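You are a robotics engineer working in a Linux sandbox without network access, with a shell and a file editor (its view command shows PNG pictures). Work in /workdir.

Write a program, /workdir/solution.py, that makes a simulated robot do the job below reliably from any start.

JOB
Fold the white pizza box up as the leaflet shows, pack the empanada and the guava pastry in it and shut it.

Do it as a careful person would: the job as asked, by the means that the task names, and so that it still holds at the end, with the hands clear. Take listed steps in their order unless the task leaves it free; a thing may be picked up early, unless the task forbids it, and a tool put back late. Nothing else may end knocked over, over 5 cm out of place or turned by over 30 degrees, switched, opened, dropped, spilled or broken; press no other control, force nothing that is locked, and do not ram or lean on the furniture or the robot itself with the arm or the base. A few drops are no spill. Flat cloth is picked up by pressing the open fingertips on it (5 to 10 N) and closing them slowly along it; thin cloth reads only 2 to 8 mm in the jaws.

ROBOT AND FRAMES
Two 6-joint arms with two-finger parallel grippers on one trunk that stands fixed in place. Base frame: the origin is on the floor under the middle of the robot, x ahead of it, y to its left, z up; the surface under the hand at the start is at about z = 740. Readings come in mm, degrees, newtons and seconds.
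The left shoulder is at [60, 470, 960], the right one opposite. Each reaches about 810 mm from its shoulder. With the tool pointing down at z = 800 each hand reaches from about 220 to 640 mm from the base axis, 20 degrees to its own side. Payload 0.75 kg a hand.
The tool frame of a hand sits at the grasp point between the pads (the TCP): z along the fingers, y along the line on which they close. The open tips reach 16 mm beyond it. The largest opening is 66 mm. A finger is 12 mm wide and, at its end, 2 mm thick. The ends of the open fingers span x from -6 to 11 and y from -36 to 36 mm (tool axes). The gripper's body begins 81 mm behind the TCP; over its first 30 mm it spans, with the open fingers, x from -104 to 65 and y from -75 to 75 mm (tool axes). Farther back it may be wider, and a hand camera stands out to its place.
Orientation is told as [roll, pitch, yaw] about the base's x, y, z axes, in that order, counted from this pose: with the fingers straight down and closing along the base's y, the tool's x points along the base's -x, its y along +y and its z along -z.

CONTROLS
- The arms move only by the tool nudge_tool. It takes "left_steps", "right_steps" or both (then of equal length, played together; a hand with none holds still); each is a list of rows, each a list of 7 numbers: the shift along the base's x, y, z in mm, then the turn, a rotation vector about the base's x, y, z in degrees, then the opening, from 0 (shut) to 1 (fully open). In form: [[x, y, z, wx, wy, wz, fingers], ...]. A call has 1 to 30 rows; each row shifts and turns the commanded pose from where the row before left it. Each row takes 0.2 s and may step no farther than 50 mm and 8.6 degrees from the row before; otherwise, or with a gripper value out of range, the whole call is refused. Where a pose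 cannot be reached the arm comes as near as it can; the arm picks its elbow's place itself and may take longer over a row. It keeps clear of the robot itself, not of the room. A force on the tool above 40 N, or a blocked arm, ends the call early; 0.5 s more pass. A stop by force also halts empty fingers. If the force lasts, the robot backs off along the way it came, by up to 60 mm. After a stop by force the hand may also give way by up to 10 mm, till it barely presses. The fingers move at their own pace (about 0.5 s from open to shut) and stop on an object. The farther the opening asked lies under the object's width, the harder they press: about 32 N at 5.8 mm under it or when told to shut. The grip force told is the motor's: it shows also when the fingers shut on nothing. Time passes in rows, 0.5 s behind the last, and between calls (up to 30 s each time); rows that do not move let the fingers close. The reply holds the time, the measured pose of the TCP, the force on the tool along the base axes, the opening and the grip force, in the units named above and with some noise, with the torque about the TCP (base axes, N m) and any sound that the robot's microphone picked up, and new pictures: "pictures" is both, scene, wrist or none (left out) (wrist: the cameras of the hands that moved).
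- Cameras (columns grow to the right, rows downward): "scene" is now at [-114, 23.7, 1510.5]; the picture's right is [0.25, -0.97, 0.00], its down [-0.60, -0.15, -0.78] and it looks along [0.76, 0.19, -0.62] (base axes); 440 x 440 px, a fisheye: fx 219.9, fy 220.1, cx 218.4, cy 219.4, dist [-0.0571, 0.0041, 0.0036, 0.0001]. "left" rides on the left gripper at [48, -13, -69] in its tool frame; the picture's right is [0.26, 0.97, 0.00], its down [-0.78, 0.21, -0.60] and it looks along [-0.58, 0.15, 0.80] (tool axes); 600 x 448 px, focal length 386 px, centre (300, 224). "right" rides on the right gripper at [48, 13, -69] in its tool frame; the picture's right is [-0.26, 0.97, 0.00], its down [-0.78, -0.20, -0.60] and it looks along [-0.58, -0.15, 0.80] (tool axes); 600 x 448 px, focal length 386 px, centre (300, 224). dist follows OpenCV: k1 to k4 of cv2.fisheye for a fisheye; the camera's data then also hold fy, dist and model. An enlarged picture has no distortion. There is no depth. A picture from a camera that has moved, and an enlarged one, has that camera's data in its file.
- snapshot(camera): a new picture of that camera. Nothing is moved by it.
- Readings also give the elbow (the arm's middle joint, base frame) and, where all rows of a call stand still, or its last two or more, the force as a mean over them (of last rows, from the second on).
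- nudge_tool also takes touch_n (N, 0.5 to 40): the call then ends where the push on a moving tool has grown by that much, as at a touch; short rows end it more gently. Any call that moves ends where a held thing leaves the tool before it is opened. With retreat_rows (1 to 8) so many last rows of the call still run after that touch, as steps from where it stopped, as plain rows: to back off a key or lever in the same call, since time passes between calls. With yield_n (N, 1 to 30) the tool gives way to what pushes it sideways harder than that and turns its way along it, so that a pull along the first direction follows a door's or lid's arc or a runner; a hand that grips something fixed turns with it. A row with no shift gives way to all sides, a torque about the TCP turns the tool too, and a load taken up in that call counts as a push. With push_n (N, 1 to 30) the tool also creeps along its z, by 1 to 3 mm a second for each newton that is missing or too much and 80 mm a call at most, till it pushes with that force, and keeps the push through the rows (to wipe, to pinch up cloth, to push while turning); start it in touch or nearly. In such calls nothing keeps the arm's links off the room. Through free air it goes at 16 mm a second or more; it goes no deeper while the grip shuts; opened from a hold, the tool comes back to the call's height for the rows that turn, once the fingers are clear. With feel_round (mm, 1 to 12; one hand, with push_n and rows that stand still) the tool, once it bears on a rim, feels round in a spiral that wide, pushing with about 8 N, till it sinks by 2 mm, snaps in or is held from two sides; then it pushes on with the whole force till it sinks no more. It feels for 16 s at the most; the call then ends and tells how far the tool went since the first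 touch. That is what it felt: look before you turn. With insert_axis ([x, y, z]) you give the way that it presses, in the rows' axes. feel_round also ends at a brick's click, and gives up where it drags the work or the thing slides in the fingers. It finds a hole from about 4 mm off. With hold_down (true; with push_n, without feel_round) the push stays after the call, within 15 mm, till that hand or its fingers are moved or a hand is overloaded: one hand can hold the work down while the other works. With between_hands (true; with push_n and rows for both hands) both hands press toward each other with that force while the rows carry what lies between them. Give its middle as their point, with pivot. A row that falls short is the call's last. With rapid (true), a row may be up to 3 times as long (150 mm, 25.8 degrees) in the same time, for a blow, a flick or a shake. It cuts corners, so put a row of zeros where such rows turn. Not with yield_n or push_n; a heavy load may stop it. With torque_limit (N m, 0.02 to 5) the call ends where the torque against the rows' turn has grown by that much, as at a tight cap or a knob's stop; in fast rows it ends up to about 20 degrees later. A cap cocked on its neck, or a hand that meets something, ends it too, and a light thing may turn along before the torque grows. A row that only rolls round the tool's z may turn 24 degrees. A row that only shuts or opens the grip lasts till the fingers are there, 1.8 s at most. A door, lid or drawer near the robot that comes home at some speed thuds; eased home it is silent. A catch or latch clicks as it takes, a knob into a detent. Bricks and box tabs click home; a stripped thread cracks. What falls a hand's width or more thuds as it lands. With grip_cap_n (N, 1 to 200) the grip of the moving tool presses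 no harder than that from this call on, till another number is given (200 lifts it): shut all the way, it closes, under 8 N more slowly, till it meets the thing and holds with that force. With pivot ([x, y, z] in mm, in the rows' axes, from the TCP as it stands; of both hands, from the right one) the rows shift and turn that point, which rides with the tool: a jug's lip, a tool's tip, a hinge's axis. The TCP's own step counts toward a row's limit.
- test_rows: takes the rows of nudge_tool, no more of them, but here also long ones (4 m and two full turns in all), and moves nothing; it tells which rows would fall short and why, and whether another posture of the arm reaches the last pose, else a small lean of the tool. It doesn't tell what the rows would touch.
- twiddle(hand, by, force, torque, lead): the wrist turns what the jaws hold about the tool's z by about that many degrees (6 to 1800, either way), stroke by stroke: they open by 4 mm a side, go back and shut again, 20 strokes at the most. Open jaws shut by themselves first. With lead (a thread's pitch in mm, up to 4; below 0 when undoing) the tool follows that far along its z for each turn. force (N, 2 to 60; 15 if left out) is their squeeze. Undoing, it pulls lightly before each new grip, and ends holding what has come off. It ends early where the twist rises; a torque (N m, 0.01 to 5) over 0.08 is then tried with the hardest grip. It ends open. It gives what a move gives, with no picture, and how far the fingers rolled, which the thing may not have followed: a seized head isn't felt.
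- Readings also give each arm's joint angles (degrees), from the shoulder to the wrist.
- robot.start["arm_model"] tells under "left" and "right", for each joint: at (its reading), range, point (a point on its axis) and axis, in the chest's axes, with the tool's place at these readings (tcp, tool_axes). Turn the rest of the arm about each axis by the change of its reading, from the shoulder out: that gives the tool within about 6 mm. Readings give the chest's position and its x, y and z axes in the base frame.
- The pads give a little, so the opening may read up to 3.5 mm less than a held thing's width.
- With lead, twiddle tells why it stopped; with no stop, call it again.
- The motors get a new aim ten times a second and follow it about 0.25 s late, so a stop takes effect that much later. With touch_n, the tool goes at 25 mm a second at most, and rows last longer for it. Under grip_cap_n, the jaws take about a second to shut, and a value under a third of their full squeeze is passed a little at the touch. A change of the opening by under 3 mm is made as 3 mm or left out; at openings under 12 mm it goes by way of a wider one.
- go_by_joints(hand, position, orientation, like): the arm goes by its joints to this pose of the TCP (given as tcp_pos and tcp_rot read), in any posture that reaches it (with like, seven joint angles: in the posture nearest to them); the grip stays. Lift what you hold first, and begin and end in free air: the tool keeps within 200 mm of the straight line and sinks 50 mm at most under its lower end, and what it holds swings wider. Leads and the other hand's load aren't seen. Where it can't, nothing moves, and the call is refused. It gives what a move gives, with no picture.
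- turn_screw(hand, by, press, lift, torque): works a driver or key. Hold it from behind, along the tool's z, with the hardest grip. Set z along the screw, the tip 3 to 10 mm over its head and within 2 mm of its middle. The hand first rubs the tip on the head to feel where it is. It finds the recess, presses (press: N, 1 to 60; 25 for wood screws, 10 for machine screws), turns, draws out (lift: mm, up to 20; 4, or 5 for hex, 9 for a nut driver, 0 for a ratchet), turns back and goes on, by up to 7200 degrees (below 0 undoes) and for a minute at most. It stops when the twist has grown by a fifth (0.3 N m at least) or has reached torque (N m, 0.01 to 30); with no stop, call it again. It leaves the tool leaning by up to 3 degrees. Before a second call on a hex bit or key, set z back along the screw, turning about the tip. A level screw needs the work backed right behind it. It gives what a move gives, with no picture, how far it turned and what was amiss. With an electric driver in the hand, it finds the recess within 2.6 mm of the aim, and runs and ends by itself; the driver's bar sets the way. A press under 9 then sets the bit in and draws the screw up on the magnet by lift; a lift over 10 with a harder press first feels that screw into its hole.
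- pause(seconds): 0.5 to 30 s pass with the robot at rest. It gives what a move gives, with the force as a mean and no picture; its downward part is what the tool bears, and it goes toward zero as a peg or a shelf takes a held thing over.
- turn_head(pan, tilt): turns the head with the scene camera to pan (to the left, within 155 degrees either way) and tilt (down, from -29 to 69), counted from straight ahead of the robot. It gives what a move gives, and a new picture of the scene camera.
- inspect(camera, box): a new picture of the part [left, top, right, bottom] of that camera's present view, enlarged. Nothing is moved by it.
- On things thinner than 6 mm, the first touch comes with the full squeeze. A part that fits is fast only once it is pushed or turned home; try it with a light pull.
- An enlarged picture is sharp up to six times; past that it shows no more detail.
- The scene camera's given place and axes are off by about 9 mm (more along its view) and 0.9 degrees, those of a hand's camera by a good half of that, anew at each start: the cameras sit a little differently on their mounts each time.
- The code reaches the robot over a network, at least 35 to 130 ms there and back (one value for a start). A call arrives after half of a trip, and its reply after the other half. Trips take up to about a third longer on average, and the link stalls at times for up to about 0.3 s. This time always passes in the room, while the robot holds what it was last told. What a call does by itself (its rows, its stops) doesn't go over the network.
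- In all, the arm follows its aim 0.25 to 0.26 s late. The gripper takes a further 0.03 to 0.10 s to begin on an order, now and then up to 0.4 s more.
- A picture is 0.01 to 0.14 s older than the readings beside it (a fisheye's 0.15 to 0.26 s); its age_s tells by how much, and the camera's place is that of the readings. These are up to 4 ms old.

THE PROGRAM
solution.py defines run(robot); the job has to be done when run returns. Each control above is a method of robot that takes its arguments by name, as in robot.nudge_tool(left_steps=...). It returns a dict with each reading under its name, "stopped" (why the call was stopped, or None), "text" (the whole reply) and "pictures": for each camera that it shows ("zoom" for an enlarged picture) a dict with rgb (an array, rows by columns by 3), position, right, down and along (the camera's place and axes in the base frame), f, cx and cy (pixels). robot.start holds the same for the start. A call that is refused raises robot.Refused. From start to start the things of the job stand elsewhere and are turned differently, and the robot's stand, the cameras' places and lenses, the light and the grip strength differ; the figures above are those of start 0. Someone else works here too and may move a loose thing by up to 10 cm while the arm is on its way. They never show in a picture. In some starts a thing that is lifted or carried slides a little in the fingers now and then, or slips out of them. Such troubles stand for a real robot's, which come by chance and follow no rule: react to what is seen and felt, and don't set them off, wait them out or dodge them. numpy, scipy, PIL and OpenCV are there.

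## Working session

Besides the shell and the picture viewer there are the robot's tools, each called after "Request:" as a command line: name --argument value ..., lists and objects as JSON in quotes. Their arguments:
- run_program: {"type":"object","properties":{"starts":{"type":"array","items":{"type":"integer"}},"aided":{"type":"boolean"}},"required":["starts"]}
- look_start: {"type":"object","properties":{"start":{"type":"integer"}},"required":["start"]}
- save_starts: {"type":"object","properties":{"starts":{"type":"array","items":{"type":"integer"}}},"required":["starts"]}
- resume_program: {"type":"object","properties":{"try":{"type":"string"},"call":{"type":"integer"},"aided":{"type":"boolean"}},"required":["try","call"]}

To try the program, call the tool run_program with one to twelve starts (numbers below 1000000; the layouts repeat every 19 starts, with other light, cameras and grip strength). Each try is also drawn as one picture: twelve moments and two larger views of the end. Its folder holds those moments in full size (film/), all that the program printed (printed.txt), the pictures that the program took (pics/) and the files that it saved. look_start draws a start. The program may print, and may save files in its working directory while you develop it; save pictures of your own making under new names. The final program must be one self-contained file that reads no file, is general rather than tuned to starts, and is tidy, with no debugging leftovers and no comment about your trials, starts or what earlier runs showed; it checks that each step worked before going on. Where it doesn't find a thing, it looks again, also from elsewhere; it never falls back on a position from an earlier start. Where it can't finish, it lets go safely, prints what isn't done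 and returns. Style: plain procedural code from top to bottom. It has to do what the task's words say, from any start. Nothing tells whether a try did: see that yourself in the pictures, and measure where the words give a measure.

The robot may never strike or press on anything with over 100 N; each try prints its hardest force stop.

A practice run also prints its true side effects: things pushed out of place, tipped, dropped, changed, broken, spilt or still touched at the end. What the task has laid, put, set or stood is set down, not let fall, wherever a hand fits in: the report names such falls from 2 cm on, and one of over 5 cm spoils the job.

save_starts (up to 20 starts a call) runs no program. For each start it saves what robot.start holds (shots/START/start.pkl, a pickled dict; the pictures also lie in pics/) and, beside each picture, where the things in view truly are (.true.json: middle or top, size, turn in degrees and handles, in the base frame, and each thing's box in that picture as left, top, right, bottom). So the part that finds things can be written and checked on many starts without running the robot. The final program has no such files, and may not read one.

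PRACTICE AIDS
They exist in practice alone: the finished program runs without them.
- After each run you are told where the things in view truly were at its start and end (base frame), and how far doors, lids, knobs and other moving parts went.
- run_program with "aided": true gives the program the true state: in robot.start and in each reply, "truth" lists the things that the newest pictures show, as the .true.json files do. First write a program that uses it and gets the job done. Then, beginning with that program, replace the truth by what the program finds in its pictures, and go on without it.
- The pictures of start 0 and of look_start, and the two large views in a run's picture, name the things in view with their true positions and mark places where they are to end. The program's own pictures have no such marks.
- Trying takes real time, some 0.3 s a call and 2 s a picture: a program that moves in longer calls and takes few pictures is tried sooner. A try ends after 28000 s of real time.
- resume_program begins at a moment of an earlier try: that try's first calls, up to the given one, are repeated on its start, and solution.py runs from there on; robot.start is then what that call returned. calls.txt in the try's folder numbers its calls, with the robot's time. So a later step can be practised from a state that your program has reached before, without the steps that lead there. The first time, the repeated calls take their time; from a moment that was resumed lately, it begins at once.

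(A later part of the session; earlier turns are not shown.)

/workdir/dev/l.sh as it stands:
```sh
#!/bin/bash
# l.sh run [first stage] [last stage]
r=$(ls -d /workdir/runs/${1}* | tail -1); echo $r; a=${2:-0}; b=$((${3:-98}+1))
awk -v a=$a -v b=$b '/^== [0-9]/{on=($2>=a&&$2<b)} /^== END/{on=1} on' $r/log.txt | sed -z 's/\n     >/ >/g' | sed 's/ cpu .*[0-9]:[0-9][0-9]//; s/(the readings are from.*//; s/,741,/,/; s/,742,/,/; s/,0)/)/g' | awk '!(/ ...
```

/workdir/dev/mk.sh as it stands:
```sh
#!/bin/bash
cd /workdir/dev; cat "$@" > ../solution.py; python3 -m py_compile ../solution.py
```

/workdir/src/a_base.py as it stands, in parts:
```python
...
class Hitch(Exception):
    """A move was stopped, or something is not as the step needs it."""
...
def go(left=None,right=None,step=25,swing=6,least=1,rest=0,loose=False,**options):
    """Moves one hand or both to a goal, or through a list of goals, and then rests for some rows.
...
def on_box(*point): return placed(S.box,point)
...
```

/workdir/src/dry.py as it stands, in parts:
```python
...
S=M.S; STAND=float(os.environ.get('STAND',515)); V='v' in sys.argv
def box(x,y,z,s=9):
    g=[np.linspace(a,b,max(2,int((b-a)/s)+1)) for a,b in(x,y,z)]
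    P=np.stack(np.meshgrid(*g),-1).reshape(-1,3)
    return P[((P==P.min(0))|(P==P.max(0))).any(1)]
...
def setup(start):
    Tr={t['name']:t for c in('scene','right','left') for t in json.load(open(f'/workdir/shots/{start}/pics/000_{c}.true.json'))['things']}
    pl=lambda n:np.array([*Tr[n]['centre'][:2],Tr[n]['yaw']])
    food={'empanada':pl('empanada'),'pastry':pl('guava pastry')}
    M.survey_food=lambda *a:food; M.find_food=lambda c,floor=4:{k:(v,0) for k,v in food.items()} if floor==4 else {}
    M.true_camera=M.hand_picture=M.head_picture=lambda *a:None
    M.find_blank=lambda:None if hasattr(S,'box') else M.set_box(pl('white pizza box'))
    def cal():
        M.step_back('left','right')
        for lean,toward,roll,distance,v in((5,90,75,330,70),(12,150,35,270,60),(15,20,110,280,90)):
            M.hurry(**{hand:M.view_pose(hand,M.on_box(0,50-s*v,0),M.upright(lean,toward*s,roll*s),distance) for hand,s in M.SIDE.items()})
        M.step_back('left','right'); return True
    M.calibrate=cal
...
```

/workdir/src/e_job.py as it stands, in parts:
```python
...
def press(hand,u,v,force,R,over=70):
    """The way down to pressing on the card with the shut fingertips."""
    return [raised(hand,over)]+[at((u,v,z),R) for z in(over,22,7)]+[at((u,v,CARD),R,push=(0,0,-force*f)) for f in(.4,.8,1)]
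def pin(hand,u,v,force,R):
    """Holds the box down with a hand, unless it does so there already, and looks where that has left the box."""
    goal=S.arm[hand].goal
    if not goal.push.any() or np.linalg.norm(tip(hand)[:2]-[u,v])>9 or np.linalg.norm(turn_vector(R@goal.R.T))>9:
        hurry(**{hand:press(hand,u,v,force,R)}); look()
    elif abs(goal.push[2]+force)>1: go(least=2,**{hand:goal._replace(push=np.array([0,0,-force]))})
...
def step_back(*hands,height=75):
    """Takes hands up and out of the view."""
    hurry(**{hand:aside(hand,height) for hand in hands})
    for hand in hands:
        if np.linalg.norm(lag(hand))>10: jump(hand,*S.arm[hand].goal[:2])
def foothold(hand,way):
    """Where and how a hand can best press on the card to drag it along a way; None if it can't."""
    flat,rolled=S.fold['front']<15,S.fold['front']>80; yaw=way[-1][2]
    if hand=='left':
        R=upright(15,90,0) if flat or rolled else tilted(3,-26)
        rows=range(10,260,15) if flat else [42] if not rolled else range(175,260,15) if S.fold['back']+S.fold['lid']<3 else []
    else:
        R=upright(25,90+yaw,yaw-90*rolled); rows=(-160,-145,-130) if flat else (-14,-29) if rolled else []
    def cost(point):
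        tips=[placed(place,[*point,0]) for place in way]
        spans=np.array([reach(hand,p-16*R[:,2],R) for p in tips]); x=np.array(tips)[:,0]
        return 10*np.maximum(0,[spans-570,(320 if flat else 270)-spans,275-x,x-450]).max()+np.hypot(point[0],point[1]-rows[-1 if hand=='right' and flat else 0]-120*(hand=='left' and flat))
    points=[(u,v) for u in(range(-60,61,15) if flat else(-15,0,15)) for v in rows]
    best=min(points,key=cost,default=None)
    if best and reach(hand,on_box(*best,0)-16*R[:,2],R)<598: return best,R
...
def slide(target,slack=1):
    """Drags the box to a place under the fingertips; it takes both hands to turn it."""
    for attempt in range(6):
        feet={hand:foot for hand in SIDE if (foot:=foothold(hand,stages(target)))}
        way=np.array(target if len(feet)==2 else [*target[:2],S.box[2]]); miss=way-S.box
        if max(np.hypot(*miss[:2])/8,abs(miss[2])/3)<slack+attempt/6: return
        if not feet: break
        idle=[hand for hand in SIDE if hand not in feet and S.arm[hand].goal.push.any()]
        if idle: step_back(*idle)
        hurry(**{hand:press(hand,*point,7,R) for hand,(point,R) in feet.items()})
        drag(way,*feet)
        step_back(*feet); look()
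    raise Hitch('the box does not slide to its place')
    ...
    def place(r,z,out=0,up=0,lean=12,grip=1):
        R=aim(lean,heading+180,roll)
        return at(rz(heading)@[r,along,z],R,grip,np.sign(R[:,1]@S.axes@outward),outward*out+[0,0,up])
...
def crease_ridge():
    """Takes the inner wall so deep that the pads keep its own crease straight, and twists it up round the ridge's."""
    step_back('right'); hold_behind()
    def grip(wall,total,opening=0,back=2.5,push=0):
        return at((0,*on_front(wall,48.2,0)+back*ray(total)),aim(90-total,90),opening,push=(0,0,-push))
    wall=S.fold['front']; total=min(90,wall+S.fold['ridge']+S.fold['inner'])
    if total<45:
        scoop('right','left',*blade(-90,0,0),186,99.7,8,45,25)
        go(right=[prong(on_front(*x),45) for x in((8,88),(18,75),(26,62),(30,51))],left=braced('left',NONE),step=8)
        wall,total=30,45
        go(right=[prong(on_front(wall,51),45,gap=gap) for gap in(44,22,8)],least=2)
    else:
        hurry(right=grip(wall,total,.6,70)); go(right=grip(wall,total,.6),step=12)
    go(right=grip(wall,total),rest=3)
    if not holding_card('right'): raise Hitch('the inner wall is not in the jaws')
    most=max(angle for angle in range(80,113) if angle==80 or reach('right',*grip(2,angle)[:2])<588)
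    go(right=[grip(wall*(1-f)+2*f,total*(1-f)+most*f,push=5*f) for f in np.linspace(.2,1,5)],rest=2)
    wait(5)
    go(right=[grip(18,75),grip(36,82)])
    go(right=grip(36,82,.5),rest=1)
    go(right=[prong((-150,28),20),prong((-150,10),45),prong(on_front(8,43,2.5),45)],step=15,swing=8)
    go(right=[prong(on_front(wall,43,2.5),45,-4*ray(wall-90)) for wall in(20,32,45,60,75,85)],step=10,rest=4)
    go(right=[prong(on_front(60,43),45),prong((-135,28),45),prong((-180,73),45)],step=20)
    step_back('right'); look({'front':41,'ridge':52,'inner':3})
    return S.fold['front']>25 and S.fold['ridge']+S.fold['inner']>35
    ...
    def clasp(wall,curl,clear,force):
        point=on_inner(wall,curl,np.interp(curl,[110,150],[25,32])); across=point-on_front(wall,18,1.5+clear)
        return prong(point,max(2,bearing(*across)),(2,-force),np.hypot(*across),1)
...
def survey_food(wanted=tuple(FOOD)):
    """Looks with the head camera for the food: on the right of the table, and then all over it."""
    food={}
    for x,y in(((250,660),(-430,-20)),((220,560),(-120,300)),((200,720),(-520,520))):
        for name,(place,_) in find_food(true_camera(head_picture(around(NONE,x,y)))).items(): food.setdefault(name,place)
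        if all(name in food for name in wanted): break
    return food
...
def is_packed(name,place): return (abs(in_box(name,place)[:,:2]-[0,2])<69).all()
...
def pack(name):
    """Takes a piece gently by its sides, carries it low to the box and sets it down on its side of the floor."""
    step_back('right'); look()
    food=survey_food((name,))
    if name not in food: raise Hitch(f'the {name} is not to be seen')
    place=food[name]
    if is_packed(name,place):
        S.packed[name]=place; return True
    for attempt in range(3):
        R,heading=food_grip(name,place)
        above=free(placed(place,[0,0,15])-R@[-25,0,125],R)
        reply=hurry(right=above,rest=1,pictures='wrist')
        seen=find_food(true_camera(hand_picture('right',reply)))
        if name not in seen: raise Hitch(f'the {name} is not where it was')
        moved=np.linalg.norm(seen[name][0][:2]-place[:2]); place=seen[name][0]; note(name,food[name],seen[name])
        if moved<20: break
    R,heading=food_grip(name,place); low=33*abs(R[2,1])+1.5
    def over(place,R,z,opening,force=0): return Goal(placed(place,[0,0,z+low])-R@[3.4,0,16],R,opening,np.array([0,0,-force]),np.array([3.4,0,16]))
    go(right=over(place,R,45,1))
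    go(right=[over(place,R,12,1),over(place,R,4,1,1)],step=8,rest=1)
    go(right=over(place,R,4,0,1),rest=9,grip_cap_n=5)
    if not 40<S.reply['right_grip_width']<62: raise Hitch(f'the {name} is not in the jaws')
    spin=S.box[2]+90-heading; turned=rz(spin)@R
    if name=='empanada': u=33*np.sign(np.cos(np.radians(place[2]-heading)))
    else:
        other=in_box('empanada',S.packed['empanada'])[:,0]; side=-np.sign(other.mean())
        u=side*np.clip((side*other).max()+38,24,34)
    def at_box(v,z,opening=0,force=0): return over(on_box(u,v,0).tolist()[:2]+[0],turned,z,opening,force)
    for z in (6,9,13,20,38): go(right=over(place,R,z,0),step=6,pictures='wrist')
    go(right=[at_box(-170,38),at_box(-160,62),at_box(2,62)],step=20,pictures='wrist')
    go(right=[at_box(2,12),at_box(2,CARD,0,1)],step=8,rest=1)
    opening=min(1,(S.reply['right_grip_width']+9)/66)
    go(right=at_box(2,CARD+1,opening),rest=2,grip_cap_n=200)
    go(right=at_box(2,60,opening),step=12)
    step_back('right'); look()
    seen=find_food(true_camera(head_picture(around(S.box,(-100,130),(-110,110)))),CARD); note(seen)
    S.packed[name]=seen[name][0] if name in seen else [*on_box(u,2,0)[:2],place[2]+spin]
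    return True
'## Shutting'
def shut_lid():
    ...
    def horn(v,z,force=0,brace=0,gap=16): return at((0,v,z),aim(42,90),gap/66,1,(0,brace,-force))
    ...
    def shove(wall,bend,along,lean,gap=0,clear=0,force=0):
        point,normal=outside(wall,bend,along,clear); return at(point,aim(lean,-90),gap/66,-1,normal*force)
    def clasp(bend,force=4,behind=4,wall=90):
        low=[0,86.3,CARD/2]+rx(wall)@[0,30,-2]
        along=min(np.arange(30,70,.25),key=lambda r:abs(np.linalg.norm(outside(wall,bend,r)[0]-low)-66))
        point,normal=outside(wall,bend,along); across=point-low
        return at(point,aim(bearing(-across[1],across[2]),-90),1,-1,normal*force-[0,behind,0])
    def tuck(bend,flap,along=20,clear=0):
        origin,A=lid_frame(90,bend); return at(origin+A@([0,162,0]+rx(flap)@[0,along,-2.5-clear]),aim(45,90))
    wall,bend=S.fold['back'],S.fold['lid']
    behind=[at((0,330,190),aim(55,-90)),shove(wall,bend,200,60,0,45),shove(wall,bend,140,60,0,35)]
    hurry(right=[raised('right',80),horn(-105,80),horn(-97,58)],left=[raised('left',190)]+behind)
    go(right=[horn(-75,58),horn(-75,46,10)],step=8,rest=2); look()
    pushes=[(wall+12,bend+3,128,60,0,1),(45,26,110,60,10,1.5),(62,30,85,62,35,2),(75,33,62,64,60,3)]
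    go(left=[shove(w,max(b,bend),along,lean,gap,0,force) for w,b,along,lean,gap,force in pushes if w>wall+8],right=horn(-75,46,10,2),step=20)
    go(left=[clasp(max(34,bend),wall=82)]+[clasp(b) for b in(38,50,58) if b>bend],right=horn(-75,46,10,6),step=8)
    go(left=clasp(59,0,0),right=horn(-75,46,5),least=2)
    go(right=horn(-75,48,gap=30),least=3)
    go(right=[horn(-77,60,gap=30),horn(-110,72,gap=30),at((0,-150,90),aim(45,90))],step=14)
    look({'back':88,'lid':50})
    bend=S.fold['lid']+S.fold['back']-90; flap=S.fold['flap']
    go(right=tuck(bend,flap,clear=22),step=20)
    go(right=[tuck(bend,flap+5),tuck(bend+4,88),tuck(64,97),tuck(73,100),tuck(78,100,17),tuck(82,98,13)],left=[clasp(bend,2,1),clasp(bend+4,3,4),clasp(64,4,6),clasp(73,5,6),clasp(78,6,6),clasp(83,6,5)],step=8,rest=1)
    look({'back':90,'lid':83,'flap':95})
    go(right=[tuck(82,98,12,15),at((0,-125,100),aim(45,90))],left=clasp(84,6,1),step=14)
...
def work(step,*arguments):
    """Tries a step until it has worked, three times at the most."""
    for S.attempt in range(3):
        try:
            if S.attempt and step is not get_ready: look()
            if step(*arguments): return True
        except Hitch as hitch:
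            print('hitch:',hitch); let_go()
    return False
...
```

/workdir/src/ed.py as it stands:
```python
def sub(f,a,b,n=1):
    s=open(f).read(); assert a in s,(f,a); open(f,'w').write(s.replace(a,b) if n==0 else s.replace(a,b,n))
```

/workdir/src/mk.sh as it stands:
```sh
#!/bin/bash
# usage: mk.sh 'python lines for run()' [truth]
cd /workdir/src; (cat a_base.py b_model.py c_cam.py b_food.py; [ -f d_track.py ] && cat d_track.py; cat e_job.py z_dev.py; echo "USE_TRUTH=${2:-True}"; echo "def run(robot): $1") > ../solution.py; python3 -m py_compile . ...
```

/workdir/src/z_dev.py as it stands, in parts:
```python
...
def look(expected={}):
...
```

```bash
cd /workdir/src; cat > /tmp/x.py <<'E'
from ed import sub
f='e_job.py'
sub(f,"pushes=[(wall+12,bend+3,128,60,0,1),(45,26,110,60,10,1.5),(62,30,85,62,35,2),(75,33,62,64,60,3)]","pushes=[(22,26,128,60,0,1),(32,35,80,62,0,1),(36,36,40,62,0,1),(44,35,12,62,0,2),(62,34,10,62,0,3),(80,34,14,63,14,4),(82,36,34,64,45,4)]")
sub(f,"    go(left=[shove(w,max(b,bend),along,lean,gap,0,force) for w,b,along,lean,gap,force in pushes if w>wall+8],right=horn(-75,46,10,2),step=20)\n    go(left=[clasp(max(34,bend),wall=82)]+[clasp(b) for b in(38,50,58) if b>bend],right=horn(-75,46,10,6),step=8)\n",
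"    for x in [shove(w,max(b,bend),along,lean,gap,0,force) for w,b,along,lean,gap,force in pushes if w>wall+8]: go(left=x,right=horn(-75,46,10,2),step=15)\n    for x in [clasp(max(38,bend),wall=85)]+[clasp(b) for b in(44,52,58) if b>bend]: go(left=x,right=horn(-75,46,10,6),step=8)\n")
sub(f,"    for z in (6,9,13,20,38): go(right=over(place,R,z,0),step=6,pictures='wrist')\n","    go(right=[over(place,R,14,0),over(place,R,40,0)],step=8)\n")
sub(f,"step=20,pictures='wrist')","step=20)")
E
PYTHONPATH=. python3 /tmp/x.py; ./mk.sh "dev_run(robot,None,17,snap=('shut',(-100,130),(-130,170)))"; STAND=520 python3 dry.py 17 17 9 2>&1 | cut -c1-220
```

```text
472.8 shut_lid:19     n4   gap 99  | l r274-278 pl96 st144 lo79 FLAP1! q[ 8 21 137 86 61 -65] | r r425-425 pl86 st131 lo63 999 q[ 50 36 102 76 26 -16]
474.2 shut_lid:19     n3   gap 99  | l r280-286 pl86 st128 lo46 FLAP1! q[ 12 28 135 93 60 -71] | r r425-425 pl86 st131 lo63 999 q[ 50 36 102 76 26 -16]
475.4 shut_lid:19     n2   gap 99  | l r289-293 pl85 st118 lo25 FLAP0! q[ 15 33 133 98 59 -75] | r r425-425 pl86 st131 lo63 999 q[ 50 36 102 76 26 -16]
476.4 shut_lid:19     n2   gap 99  | l r294-296 pl85 st120 lo29 LID1! q[ 18 32 133 99 58 -73] | r r425-425 pl86 st131 lo63 999 q[ 50 36 102 76 26 -16]
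477.4 shut_lid:19     n2   gap 99  | l r298-300 pl85 st122 lo33 RW1! q[ 21 32 132 102 58 -72] | r r425-425 pl86 st131 lo63 999 q[ 50 36 102 76 26 -16]
478.4 shut_lid:19     n1   gap 99  | l r302-302 pl85 st123 lo35 LID1! q[ 21 32 132 103 59 -72] | r r425-425 pl86 st131 lo63 999 q[ 50 36 102 76 26 -16]
479.2 shut_lid:20     n2   gap 99  | l r304-306 pl85 st121 lo30 LID1! q[ 22 34 131 106 62 -74] | r r425-425 pl86 st131 lo63 999 q[ 50 36 102 76 26 -16]
480.2 shut_lid:20     n2   gap 99  | l r307-310 pl86 st125 lo39 FLAP1! q[ 26 29 130 102 51 -65] | r r425-425 pl86 st131 lo63 999 q[ 50 36 102 76 26 -16]
start 9 time 509
```

Request:
resume_program --try "080_start7" --call 288 --aided true

```text
start 7: the program ran to its end; ended at 655 s after 50 calls; force stops 0; side effects: none; picture: runs/081_start7/film.png
truly, at the start (base frame, mm): white pizza box middle [339.0, 181.0, 741.0], turned -19.0 degrees; empanada middle [492.0, -68.0, 755.0], turned 139.0 degrees; white pizza box inside top [339.0, 183.0, 743.0], turned -19.0 degrees; guava pastry middle [418.0, -136.0, 755.0], turned 129.0 degrees; white pizza box right back ear middle [474.0, 251.0, 741.0], turned to 0.0 degrees (shut 90.0, open 0.0); white pizza box back wall middle [375.0, 286.0, 741.0], turned to -0.0 degrees (shut 90.0, open 0.0); white pizza box right lid wing middle [501.0, 357.0, 741.0], turned to 0.0 degrees (shut 90.0, open 0.0); white pizza box lid middle [409.0, 386.0, 741.0], turned to 0.0 degrees (shut 90.0, open 0.0); white pizza box right side middle [439.0, 147.0, 741.0], turned to 0.0 degrees (shut 90.0, open 0.0); pizza box leaflet middle [710.0, 271.0, 873.0], turned -90.0 degrees; white pizza box left back ear middle [275.0, 320.0, 741.0], turned to 0.0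 degrees (shut 90.0, open 0.0); white pizza box left lid wing middle [320.0, 420.0, 741.0], turned to 0.0 degrees (shut 90.0, open 0.0); white pizza box lid flap middle [442.0, 481.0, 741.0], turned to 0.0 degrees (shut 90.0, open 0.0); white pizza box left side middle [239.0, 216.0, 741.0], turned to 0.0 degrees (shut 90.0, open 0.0); white pizza box right front ear middle [402.0, 41.0, 741.0], turned to -0.0 degrees (shut 90.0, open 0.0); white pizza box front wall middle [303.0, 77.0, 741.0], turned to -0.0 degrees (shut 90.0, open 0.0)
truly, at the end (base frame, mm): white pizza box middle [330.0, 62.0, 741.0], turned -3.0 degrees; white pizza box back wall middle [334.0, 149.0, 766.0], turned to 89.4 degrees (shut 90.0, open 0.0); white pizza box lid middle [330.0, 68.0, 786.0], turned to 92.9 degrees (shut 90.0, open 0.0); small baking sheet middle [456.0, -101.0, 744.0], turned 133.0 degrees; white pizza box left lid wing middle [253.0, 69.0, 768.0], turned to 87.8 degrees (shut 90.0, open 0.0); white pizza box right lid wing middle [408.0, 62.0, 768.0], turned to 87.8 degrees (shut 90.0, open 0.0); white pizza box left side middle [249.0, 66.0, 766.0], turned to 89.5 degrees (shut 90.0, open 0.0); white pizza box right side middle [412.0, 59.0, 766.0], turned to 89.5 degrees (shut 90.0, open 0.0); white pizza box wall top middle [327.0, -21.0, 790.0], turned to 79.6 degrees (shut 90.0, open 0.0); white pizza box front wall middle [326.0, -25.0, 766.0], turned to 89.5 degrees (shut 90.0, open 0.0); white pizza box inner wall middle [327.0, -18.0, 767.0], turned to 99.4 degrees (shut 90.0, open 0.0); white pizza box lid flap middle [327.0, -14.0, 763.0], turned to 87.2 degrees (shut 90.0, open 0.0); pizza box leaflet middle [710.0, 271.0, 873.0], turned -90.0 degrees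; sauce lid middle [480.0, 752.0, 754.0], turned -90.0 degrees
truly, parts that move: white pizza box right back ear turns from 90 (shut) to 0 (open) degrees: 0 at the start, 0 to 91.4 on the way, 91.4 at the end; white pizza box back wall turns from 90 (shut) to 0 (open) degrees: -0 at the start, -0 to 90.6 on the way, 89.4 at the end; white pizza box right lid wing turns from 90 (shut) to 0 (open) degrees: 0 at the start, 0 to 87.8 on the way, 87.8 at the end; white pizza box lid turns from 90 (shut) to 0 (open) degrees: 0 at the start, 0 to 92.9 on the way, 92.9 at the end; white pizza box right side turns from 90 (shut) to 0 (open) degrees: 0 at the start, 0 to 89.5 on the way, 89.5 at the end; white pizza box left back ear turns from 90 (shut) to 0 (open) degrees: 0 at the start, 0 to 92.9 on the way, 89.5 at the end; white pizza box left lid wing turns from 90 (shut) to 0 (open) degrees: 0 at the start, 0 to 87.8 on the way, 87.8 at the end; white pizza box lid flap turns from 90 (shut) to 0 (open) degrees: 0 at the start, 0 to 90.7 on the way, 87.2 at the end
```

```bash
cd /workdir; dev/l.sh 081
```

```text
/workdir/runs/081_start7
== 17 shut the lid call 288 t 604.70
289 shut_lid:16 l -1,274,44 e -1,-0,2 F 2,1,3 w0/21
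289 shut_lid:16 r -0,-98,61 e -0,-1,3 F -5,-6,4 w16/0
291 shut_lid:17 r -3,-75,43 e -3,0,-3 F -3,-4,13 w17/8
294 shut_lid:19 l -1,217,114 e -1,-1,2 F 7,2,-6 w0/21
294 shut_lid:19 r -3,-74,43 e -3,1,-3 F -0,-1,11 w17/8 > BW=18 LID=32
296 shut_lid:19 l 1,160,99 e 1,-0,-0 F -6,2,5 w0/22
296 shut_lid:19 r -3,-75,43 e -3,0,-3 F 1,2,13 w18/8 > BW=25 LID=43 box=(331,72,743,-2,1) emp=(364,70,756,89,1) pas=(300,72,756,90,1)
298 shut_lid:19 l 1,139,68 e 1,-1,1 F -5,2,4 w0/21
298 shut_lid:19 r -3,-75,42 e -3,0,-4 F 2,3,12 w18/8 > BW=31 LID=45
300 shut_lid:19 l -0,126,48 e -0,0,2 F -5,4,5 w0/21
300 shut_lid:19 r -3,-75,42 e -3,0,-4 F 2,1,14 w18/8 > BW=40
302 shut_lid:19 l 0,110,55 e 0,-1,1 F -1,3,-6 w0/21
302 shut_lid:19 r -3,-75,42 e -3,0,-4 F 1,2,13 w18/8 > BW=58
304 shut_lid:19 l 2,90,64 e 2,-1,2 F -5,6,8 w14/0
304 shut_lid:19 r -3,-75,42 e -3,0,-4 F 3,3,11 w18/9 > BW=73 LID=53 box=(331,71,-2) emp=(364,70,754,89) pas=(300,72,754,90)
306 shut_lid:19 l -0,78,79 e -0,-1,-1 F -3,6,4 w45/0
306 shut_lid:19 r -3,-75,42 e -3,0,-4 F 2,-0,14 w18/9 > BW=75 LID=46
308 shut_lid:20 l -1,64,91 e -1,-1,-1 F -4,6,6 w66/0
308 shut_lid:20 r -3,-75,41 e -3,-0,-5 F -2,-6,12 w18/9 > LBE=89 BW=85 LID=41 box=(331,71,743,-2,1) emp=(364,69,756,89,1) pas=(300,71,756,90,1)
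310 shut_lid:20 l -2,53,87 e -2,-0,-1 F -1,6,-6 w66/0
310 shut_lid:20 r -3,-75,41 e -3,-0,-5 F -0,-6,11 w18/9 > BW=90
312 shut_lid:20 l -1,47,81 e -1,0,-2 F -1,7,-6 w66/1
312 shut_lid:20 r -3,-75,41 e -3,-0,-5 F -1,-5,12 w18/9 > LID=50
314 shut_lid:20 l -1,43,77 e -1,-0,-2 F -0,6,-6 w66/0
314 shut_lid:20 r -3,-75,41 e -3,0,-5 F -1,-5,12 w18/9 > LID=57
316 shut_lid:21 l 1,42,79 e 1,-0,1 F -1,4,-6 w66/0
316 shut_lid:21 r -3,-75,41 e -3,-0,-5 F 1,2,10 w18/9
318 shut_lid:22 r -1,-76,48 e -1,-1,0 F 6,10,-7 w30/0 > BW=88 box=(331,68,-2) emp=(364,68,754,88) pas=(300,69,754,89)
320 shut_lid:23 r -0,-149,91 e -0,1,1 F 7,7,-6 w0/21
323 shut_lid:26 r -1,-77,154 e -1,-3,-1 F -6,-8,1 w0/21 > box=(331,66,-2) emp=(364,66,754,88)
325 shut_lid:27 l -2,27,57 e -2,-2,-2 F -4,7,4 w66/0
325 shut_lid:27 r 0,-78,59 e 0,-1,-0 F 2,1,3 w0/21 > LID=86 FLAP=91 box=(330,63,-2) emp=(363,62,754,88) pas=(299,64,754,89)
328 shut_lid:29 l -2,29,54 e -2,1,-4 F -1,2,6 w66/0
328 shut_lid:29 r 0,-124,103 e 0,1,3 F 6,7,-6 w0/21 > LID=88
330 shut_lid:30 l -2,26,48 e -2,1,-4 F -7,7,13 w66/1 > LBE=93 BW=91 LID=92 FLAP=89
333 shut_lid:32 l 1,25,66 e 1,-1,1 F 0,-1,-6 w66/0 > LBE=90
335 shut_lid:33 l -4,274,196 e -1,-1,1 F 8,-1,-2 w66/0
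335 shut_lid:33 r 19,-435,155 e 1,3,1 F 9,5,-2 w0/21
== END call 338 t 655.30 21:19:06
```

```bash
cd /workdir; cat dev/s.py; python3 dev/s.py 081 290 336 300; ls runs/081_start7
```

```text
import sys,glob,cv2,numpy as np
run=sorted(glob.glob('/workdir/runs/'+sys.argv[1]+'*'))[-1]; a,b=(int(x) for x in sys.argv[2:4]) if len(sys.argv)>3 else (0,999); w=int(sys.argv[4]) if len(sys.argv)>4 else 380
fs=[f for f in sorted(glob.glob(run+'/snap_*.png')) if a<=int(f[-7:-4])<=b]; ims=[]
for f in fs:
    im=cv2.resize(cv2.imread(f),(w,w)); cv2.putText(im,f[-7:-4],(4,20),0,.7,(255,0,0),2); ims.append(im)
c=min(len(ims),3 if len(ims)<7 else 4); ims+=[0*ims[0]]*(-len(ims)%c)
cv2.imwrite('/workdir/pics/m.png',np.vstack([np.hstack(ims[i:i+c]) for i in range(0,len(ims),c)]))
calls.txt
film
film.png
log.txt
pics
printed.txt
snap_290.png
snap_292.png
snap_295.png
snap_297.png
snap_299.png
snap_301.png
snap_303.png
snap_305.png
snap_307.png
snap_309.png
snap_311.png
snap_313.png
snap_315.png
snap_317.png
snap_319.png
snap_321.png
snap_324.png
snap_326.png
snap_329.png
snap_331.png
snap_334.png
snap_336.png
solution.py
st_288.pkl
st_338.pkl
zoom_293.pkl
zoom_322.pkl
zoom_327.pkl
zoom_338.pkl
```

View /workdir/pics/m.png

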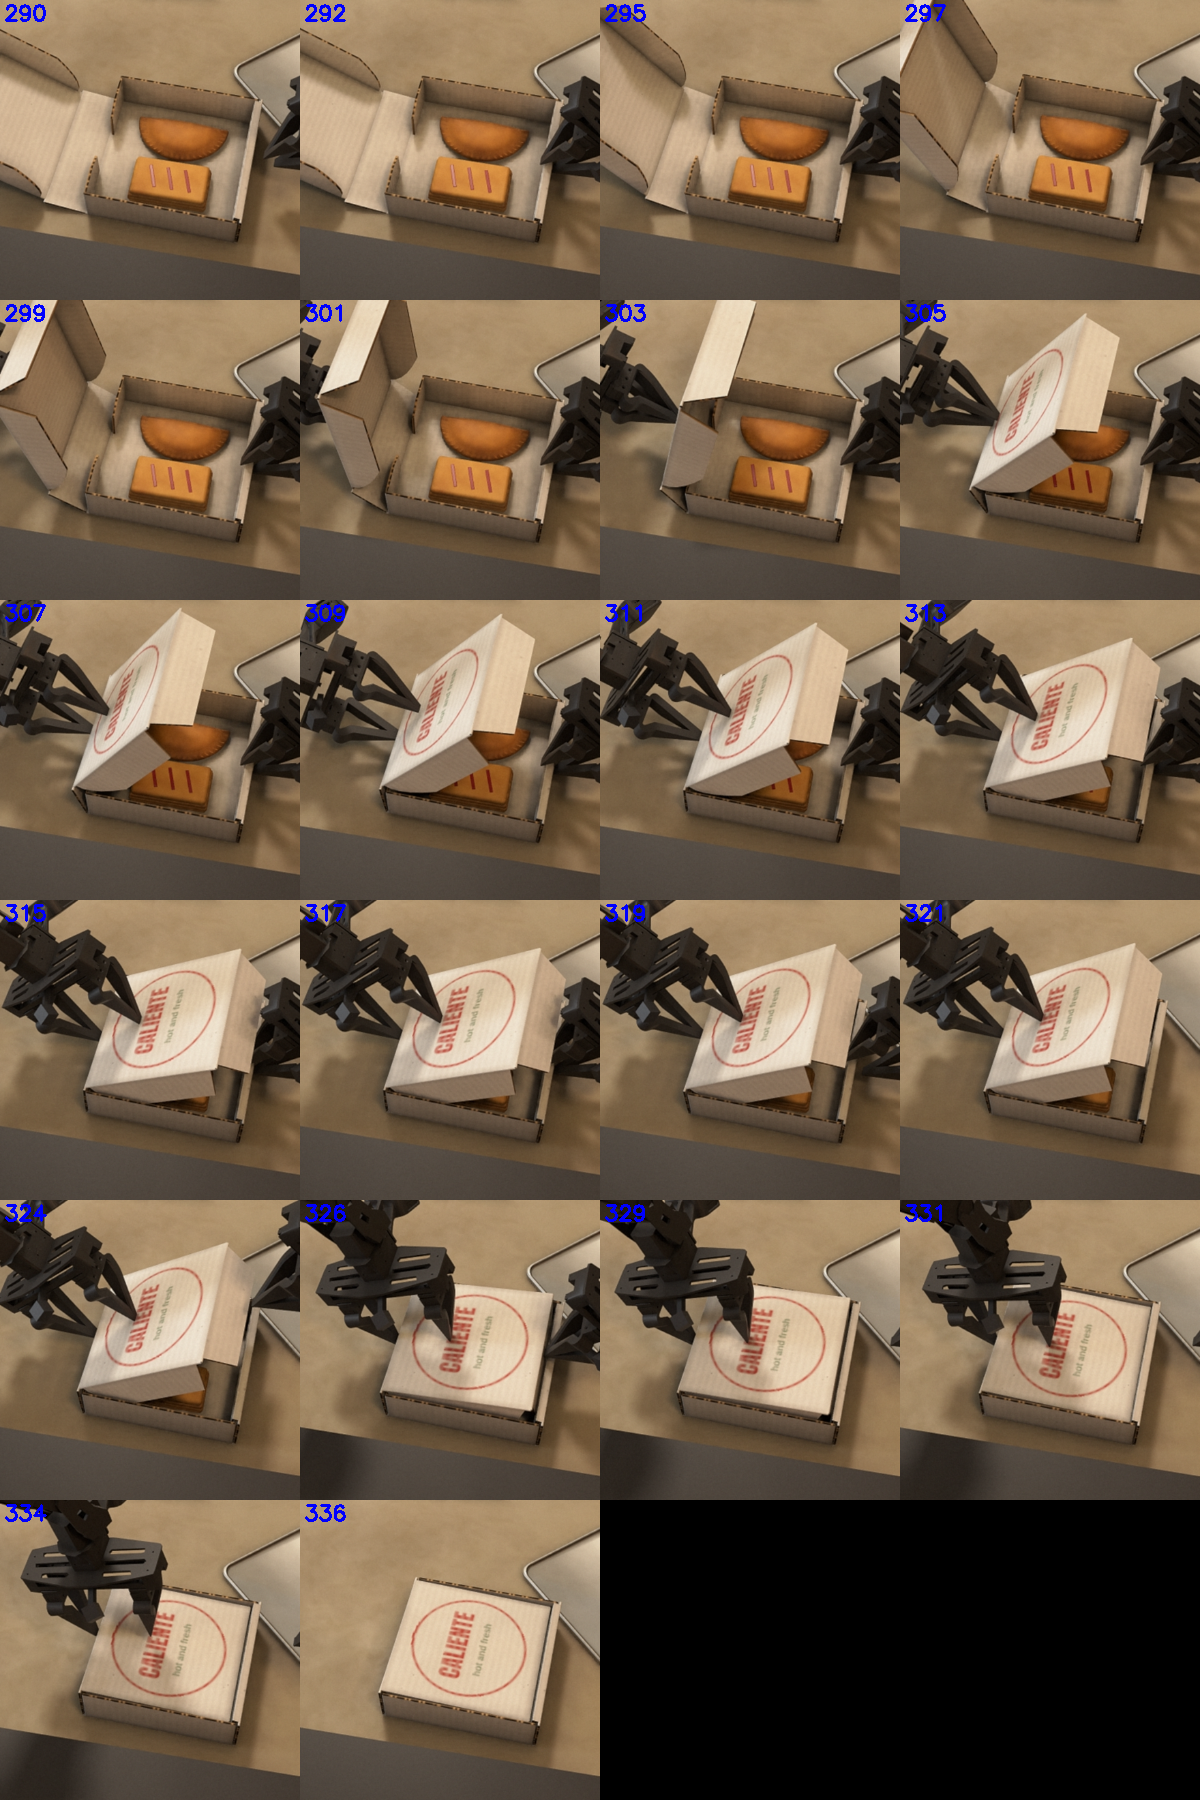

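```bash
cd /workdir/src; cat > /tmp/x.py <<'E'
from ed import sub
f='e_job.py'
sub(f,"    for x in [shove(w,max(b,bend),along,lean,gap,0,force) for w,b,along,lean,gap,force in pushes if w>wall+8]: go(left=x,right=horn(-75,46,10,2),step=15)\n    for x in [clasp(max(38,bend),wall=85)]+[clasp(b) for b in(44,52,58) if b>bend]: go(left=x,right=horn(-75,46,10,6),step=8)\n",
"    go(left=[shove(w,max(b,bend),along,lean,gap,0,force) for w,b,along,lean,gap,force in pushes if w>wall+8],right=horn(-75,46,10,2),step=13)\n    go(left=[clasp(max(38,bend),wall=85)]+[clasp(b) for b in(44,52,58) if b>bend],right=horn(-75,46,10,6),step=7)\n")
sub(f,"def pin(hand","def look_again():\n    \"\"\"Looks where a hand has nudged the box; it is a hitch if the box has gone much farther.\"\"\"\n    before=S.box; look()\n    if np.linalg.norm((S.box-before)*[1,1,1.5])>18: raise Hitch('the box has been moved')\ndef pin(hand")
sub(f,"press(hand,u,v,force,R)}); look()","press(hand,u,v,force,R)}); look_again()")
sub(f,"step=8,rest=2); look()","step=8,rest=2); look_again()")
sub(f,"    for attempt in range(6):\n        feet=","    S.place=target\n    for attempt in range(6):\n        feet=")
sub(f,"    step_back('right'); look()\n    food=survey_food((name,))\n","    food=survey_food((name,))\n")
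sub(f,"    if is_packed(name,place):\n        S.packed[name]=place; return True\n","    if S.attempt>1 and is_packed(name,place):\n        S.packed[name]=place; return True\n")
sub(f,"    spin=S.box[2]+90-heading;","    go(right=[over(place,R,14,0),over(place,R,40,0)],step=8); look()\n    spin=S.box[2]+90-heading;")
sub(f,"    go(right=[over(place,R,14,0),over(place,R,40,0)],step=8)\n    go(right=[at_box(-170,38),at_box(-160,62),at_box(2,62)],step=20)\n","    go(right=[at_box(-170,40),at_box(-150,62),at_box(2,62)],step=25)\n")
sub(f,"opening=min(1,(S.reply['right_grip_width']+9)/66)","opening=min(.94,(S.reply['right_grip_width']+10)/66)")
sub(f,"    S.packed[name]=seen[name][0] if name in seen else [*on_box(u,2,0)[:2],place[2]+spin]\n    return True\n","    if name not in seen: return False\n    S.packed[name]=seen[name][0]\n    return is_packed(name,seen[name][0])\n")
sub(f,"if S.attempt and step is not get_ready: look()","if S.attempt and step is not get_ready: look(); slide(S.place,3)")
sub('z_dev.py',"if S.attempt and step is not get_ready: look()","if S.attempt and step is not get_ready: look(); slide(S.place,3)")
sub('dry.py',"if floor==4 else {}","if floor==4 else {k:([*M.on_box(u,2,0)[:2],90],0) for k,u in(('empanada',33),('pastry',-35))}")
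E
PYTHONPATH=. python3 /tmp/x.py; ./mk.sh "dev_run(robot,None,17)"; STAND=520 python3 dry.py 15 16 9 4 14 1 16 10 15 18 13 2>&1 | cut -c1-220
```

```text
start 9 time 462
start 4 time 467
   place [333 170   0]
   place [333 170   0]
   place [426. 170.   0.]
   place [340 170   0]
start 14 time 466
start 1 time 463
start 16 time 467
start 10 time 465
start 15 time 464
start 18 time 465
start 13 time 465
```

```bash
cd /workdir/src; cat > /tmp/x.py <<'E'
from ed import sub
f='e_job.py'
sub(f,"(-14,-29) if rolled else []","(-14,-29) if rolled and not S.packed else []")
sub(f,"        if max(np.hypot(*miss[:2])/8,abs(miss[2])/3)<slack+attempt/6: return\n        if not feet: break\n","        if not feet or max(np.hypot(*miss[:2])/8,abs(miss[2])/3)<slack+attempt/6: return\n")
E
PYTHONPATH=. python3 /tmp/x.py; ./mk.sh "dev_run(robot,None,17)"
```

```text
(no output)
```

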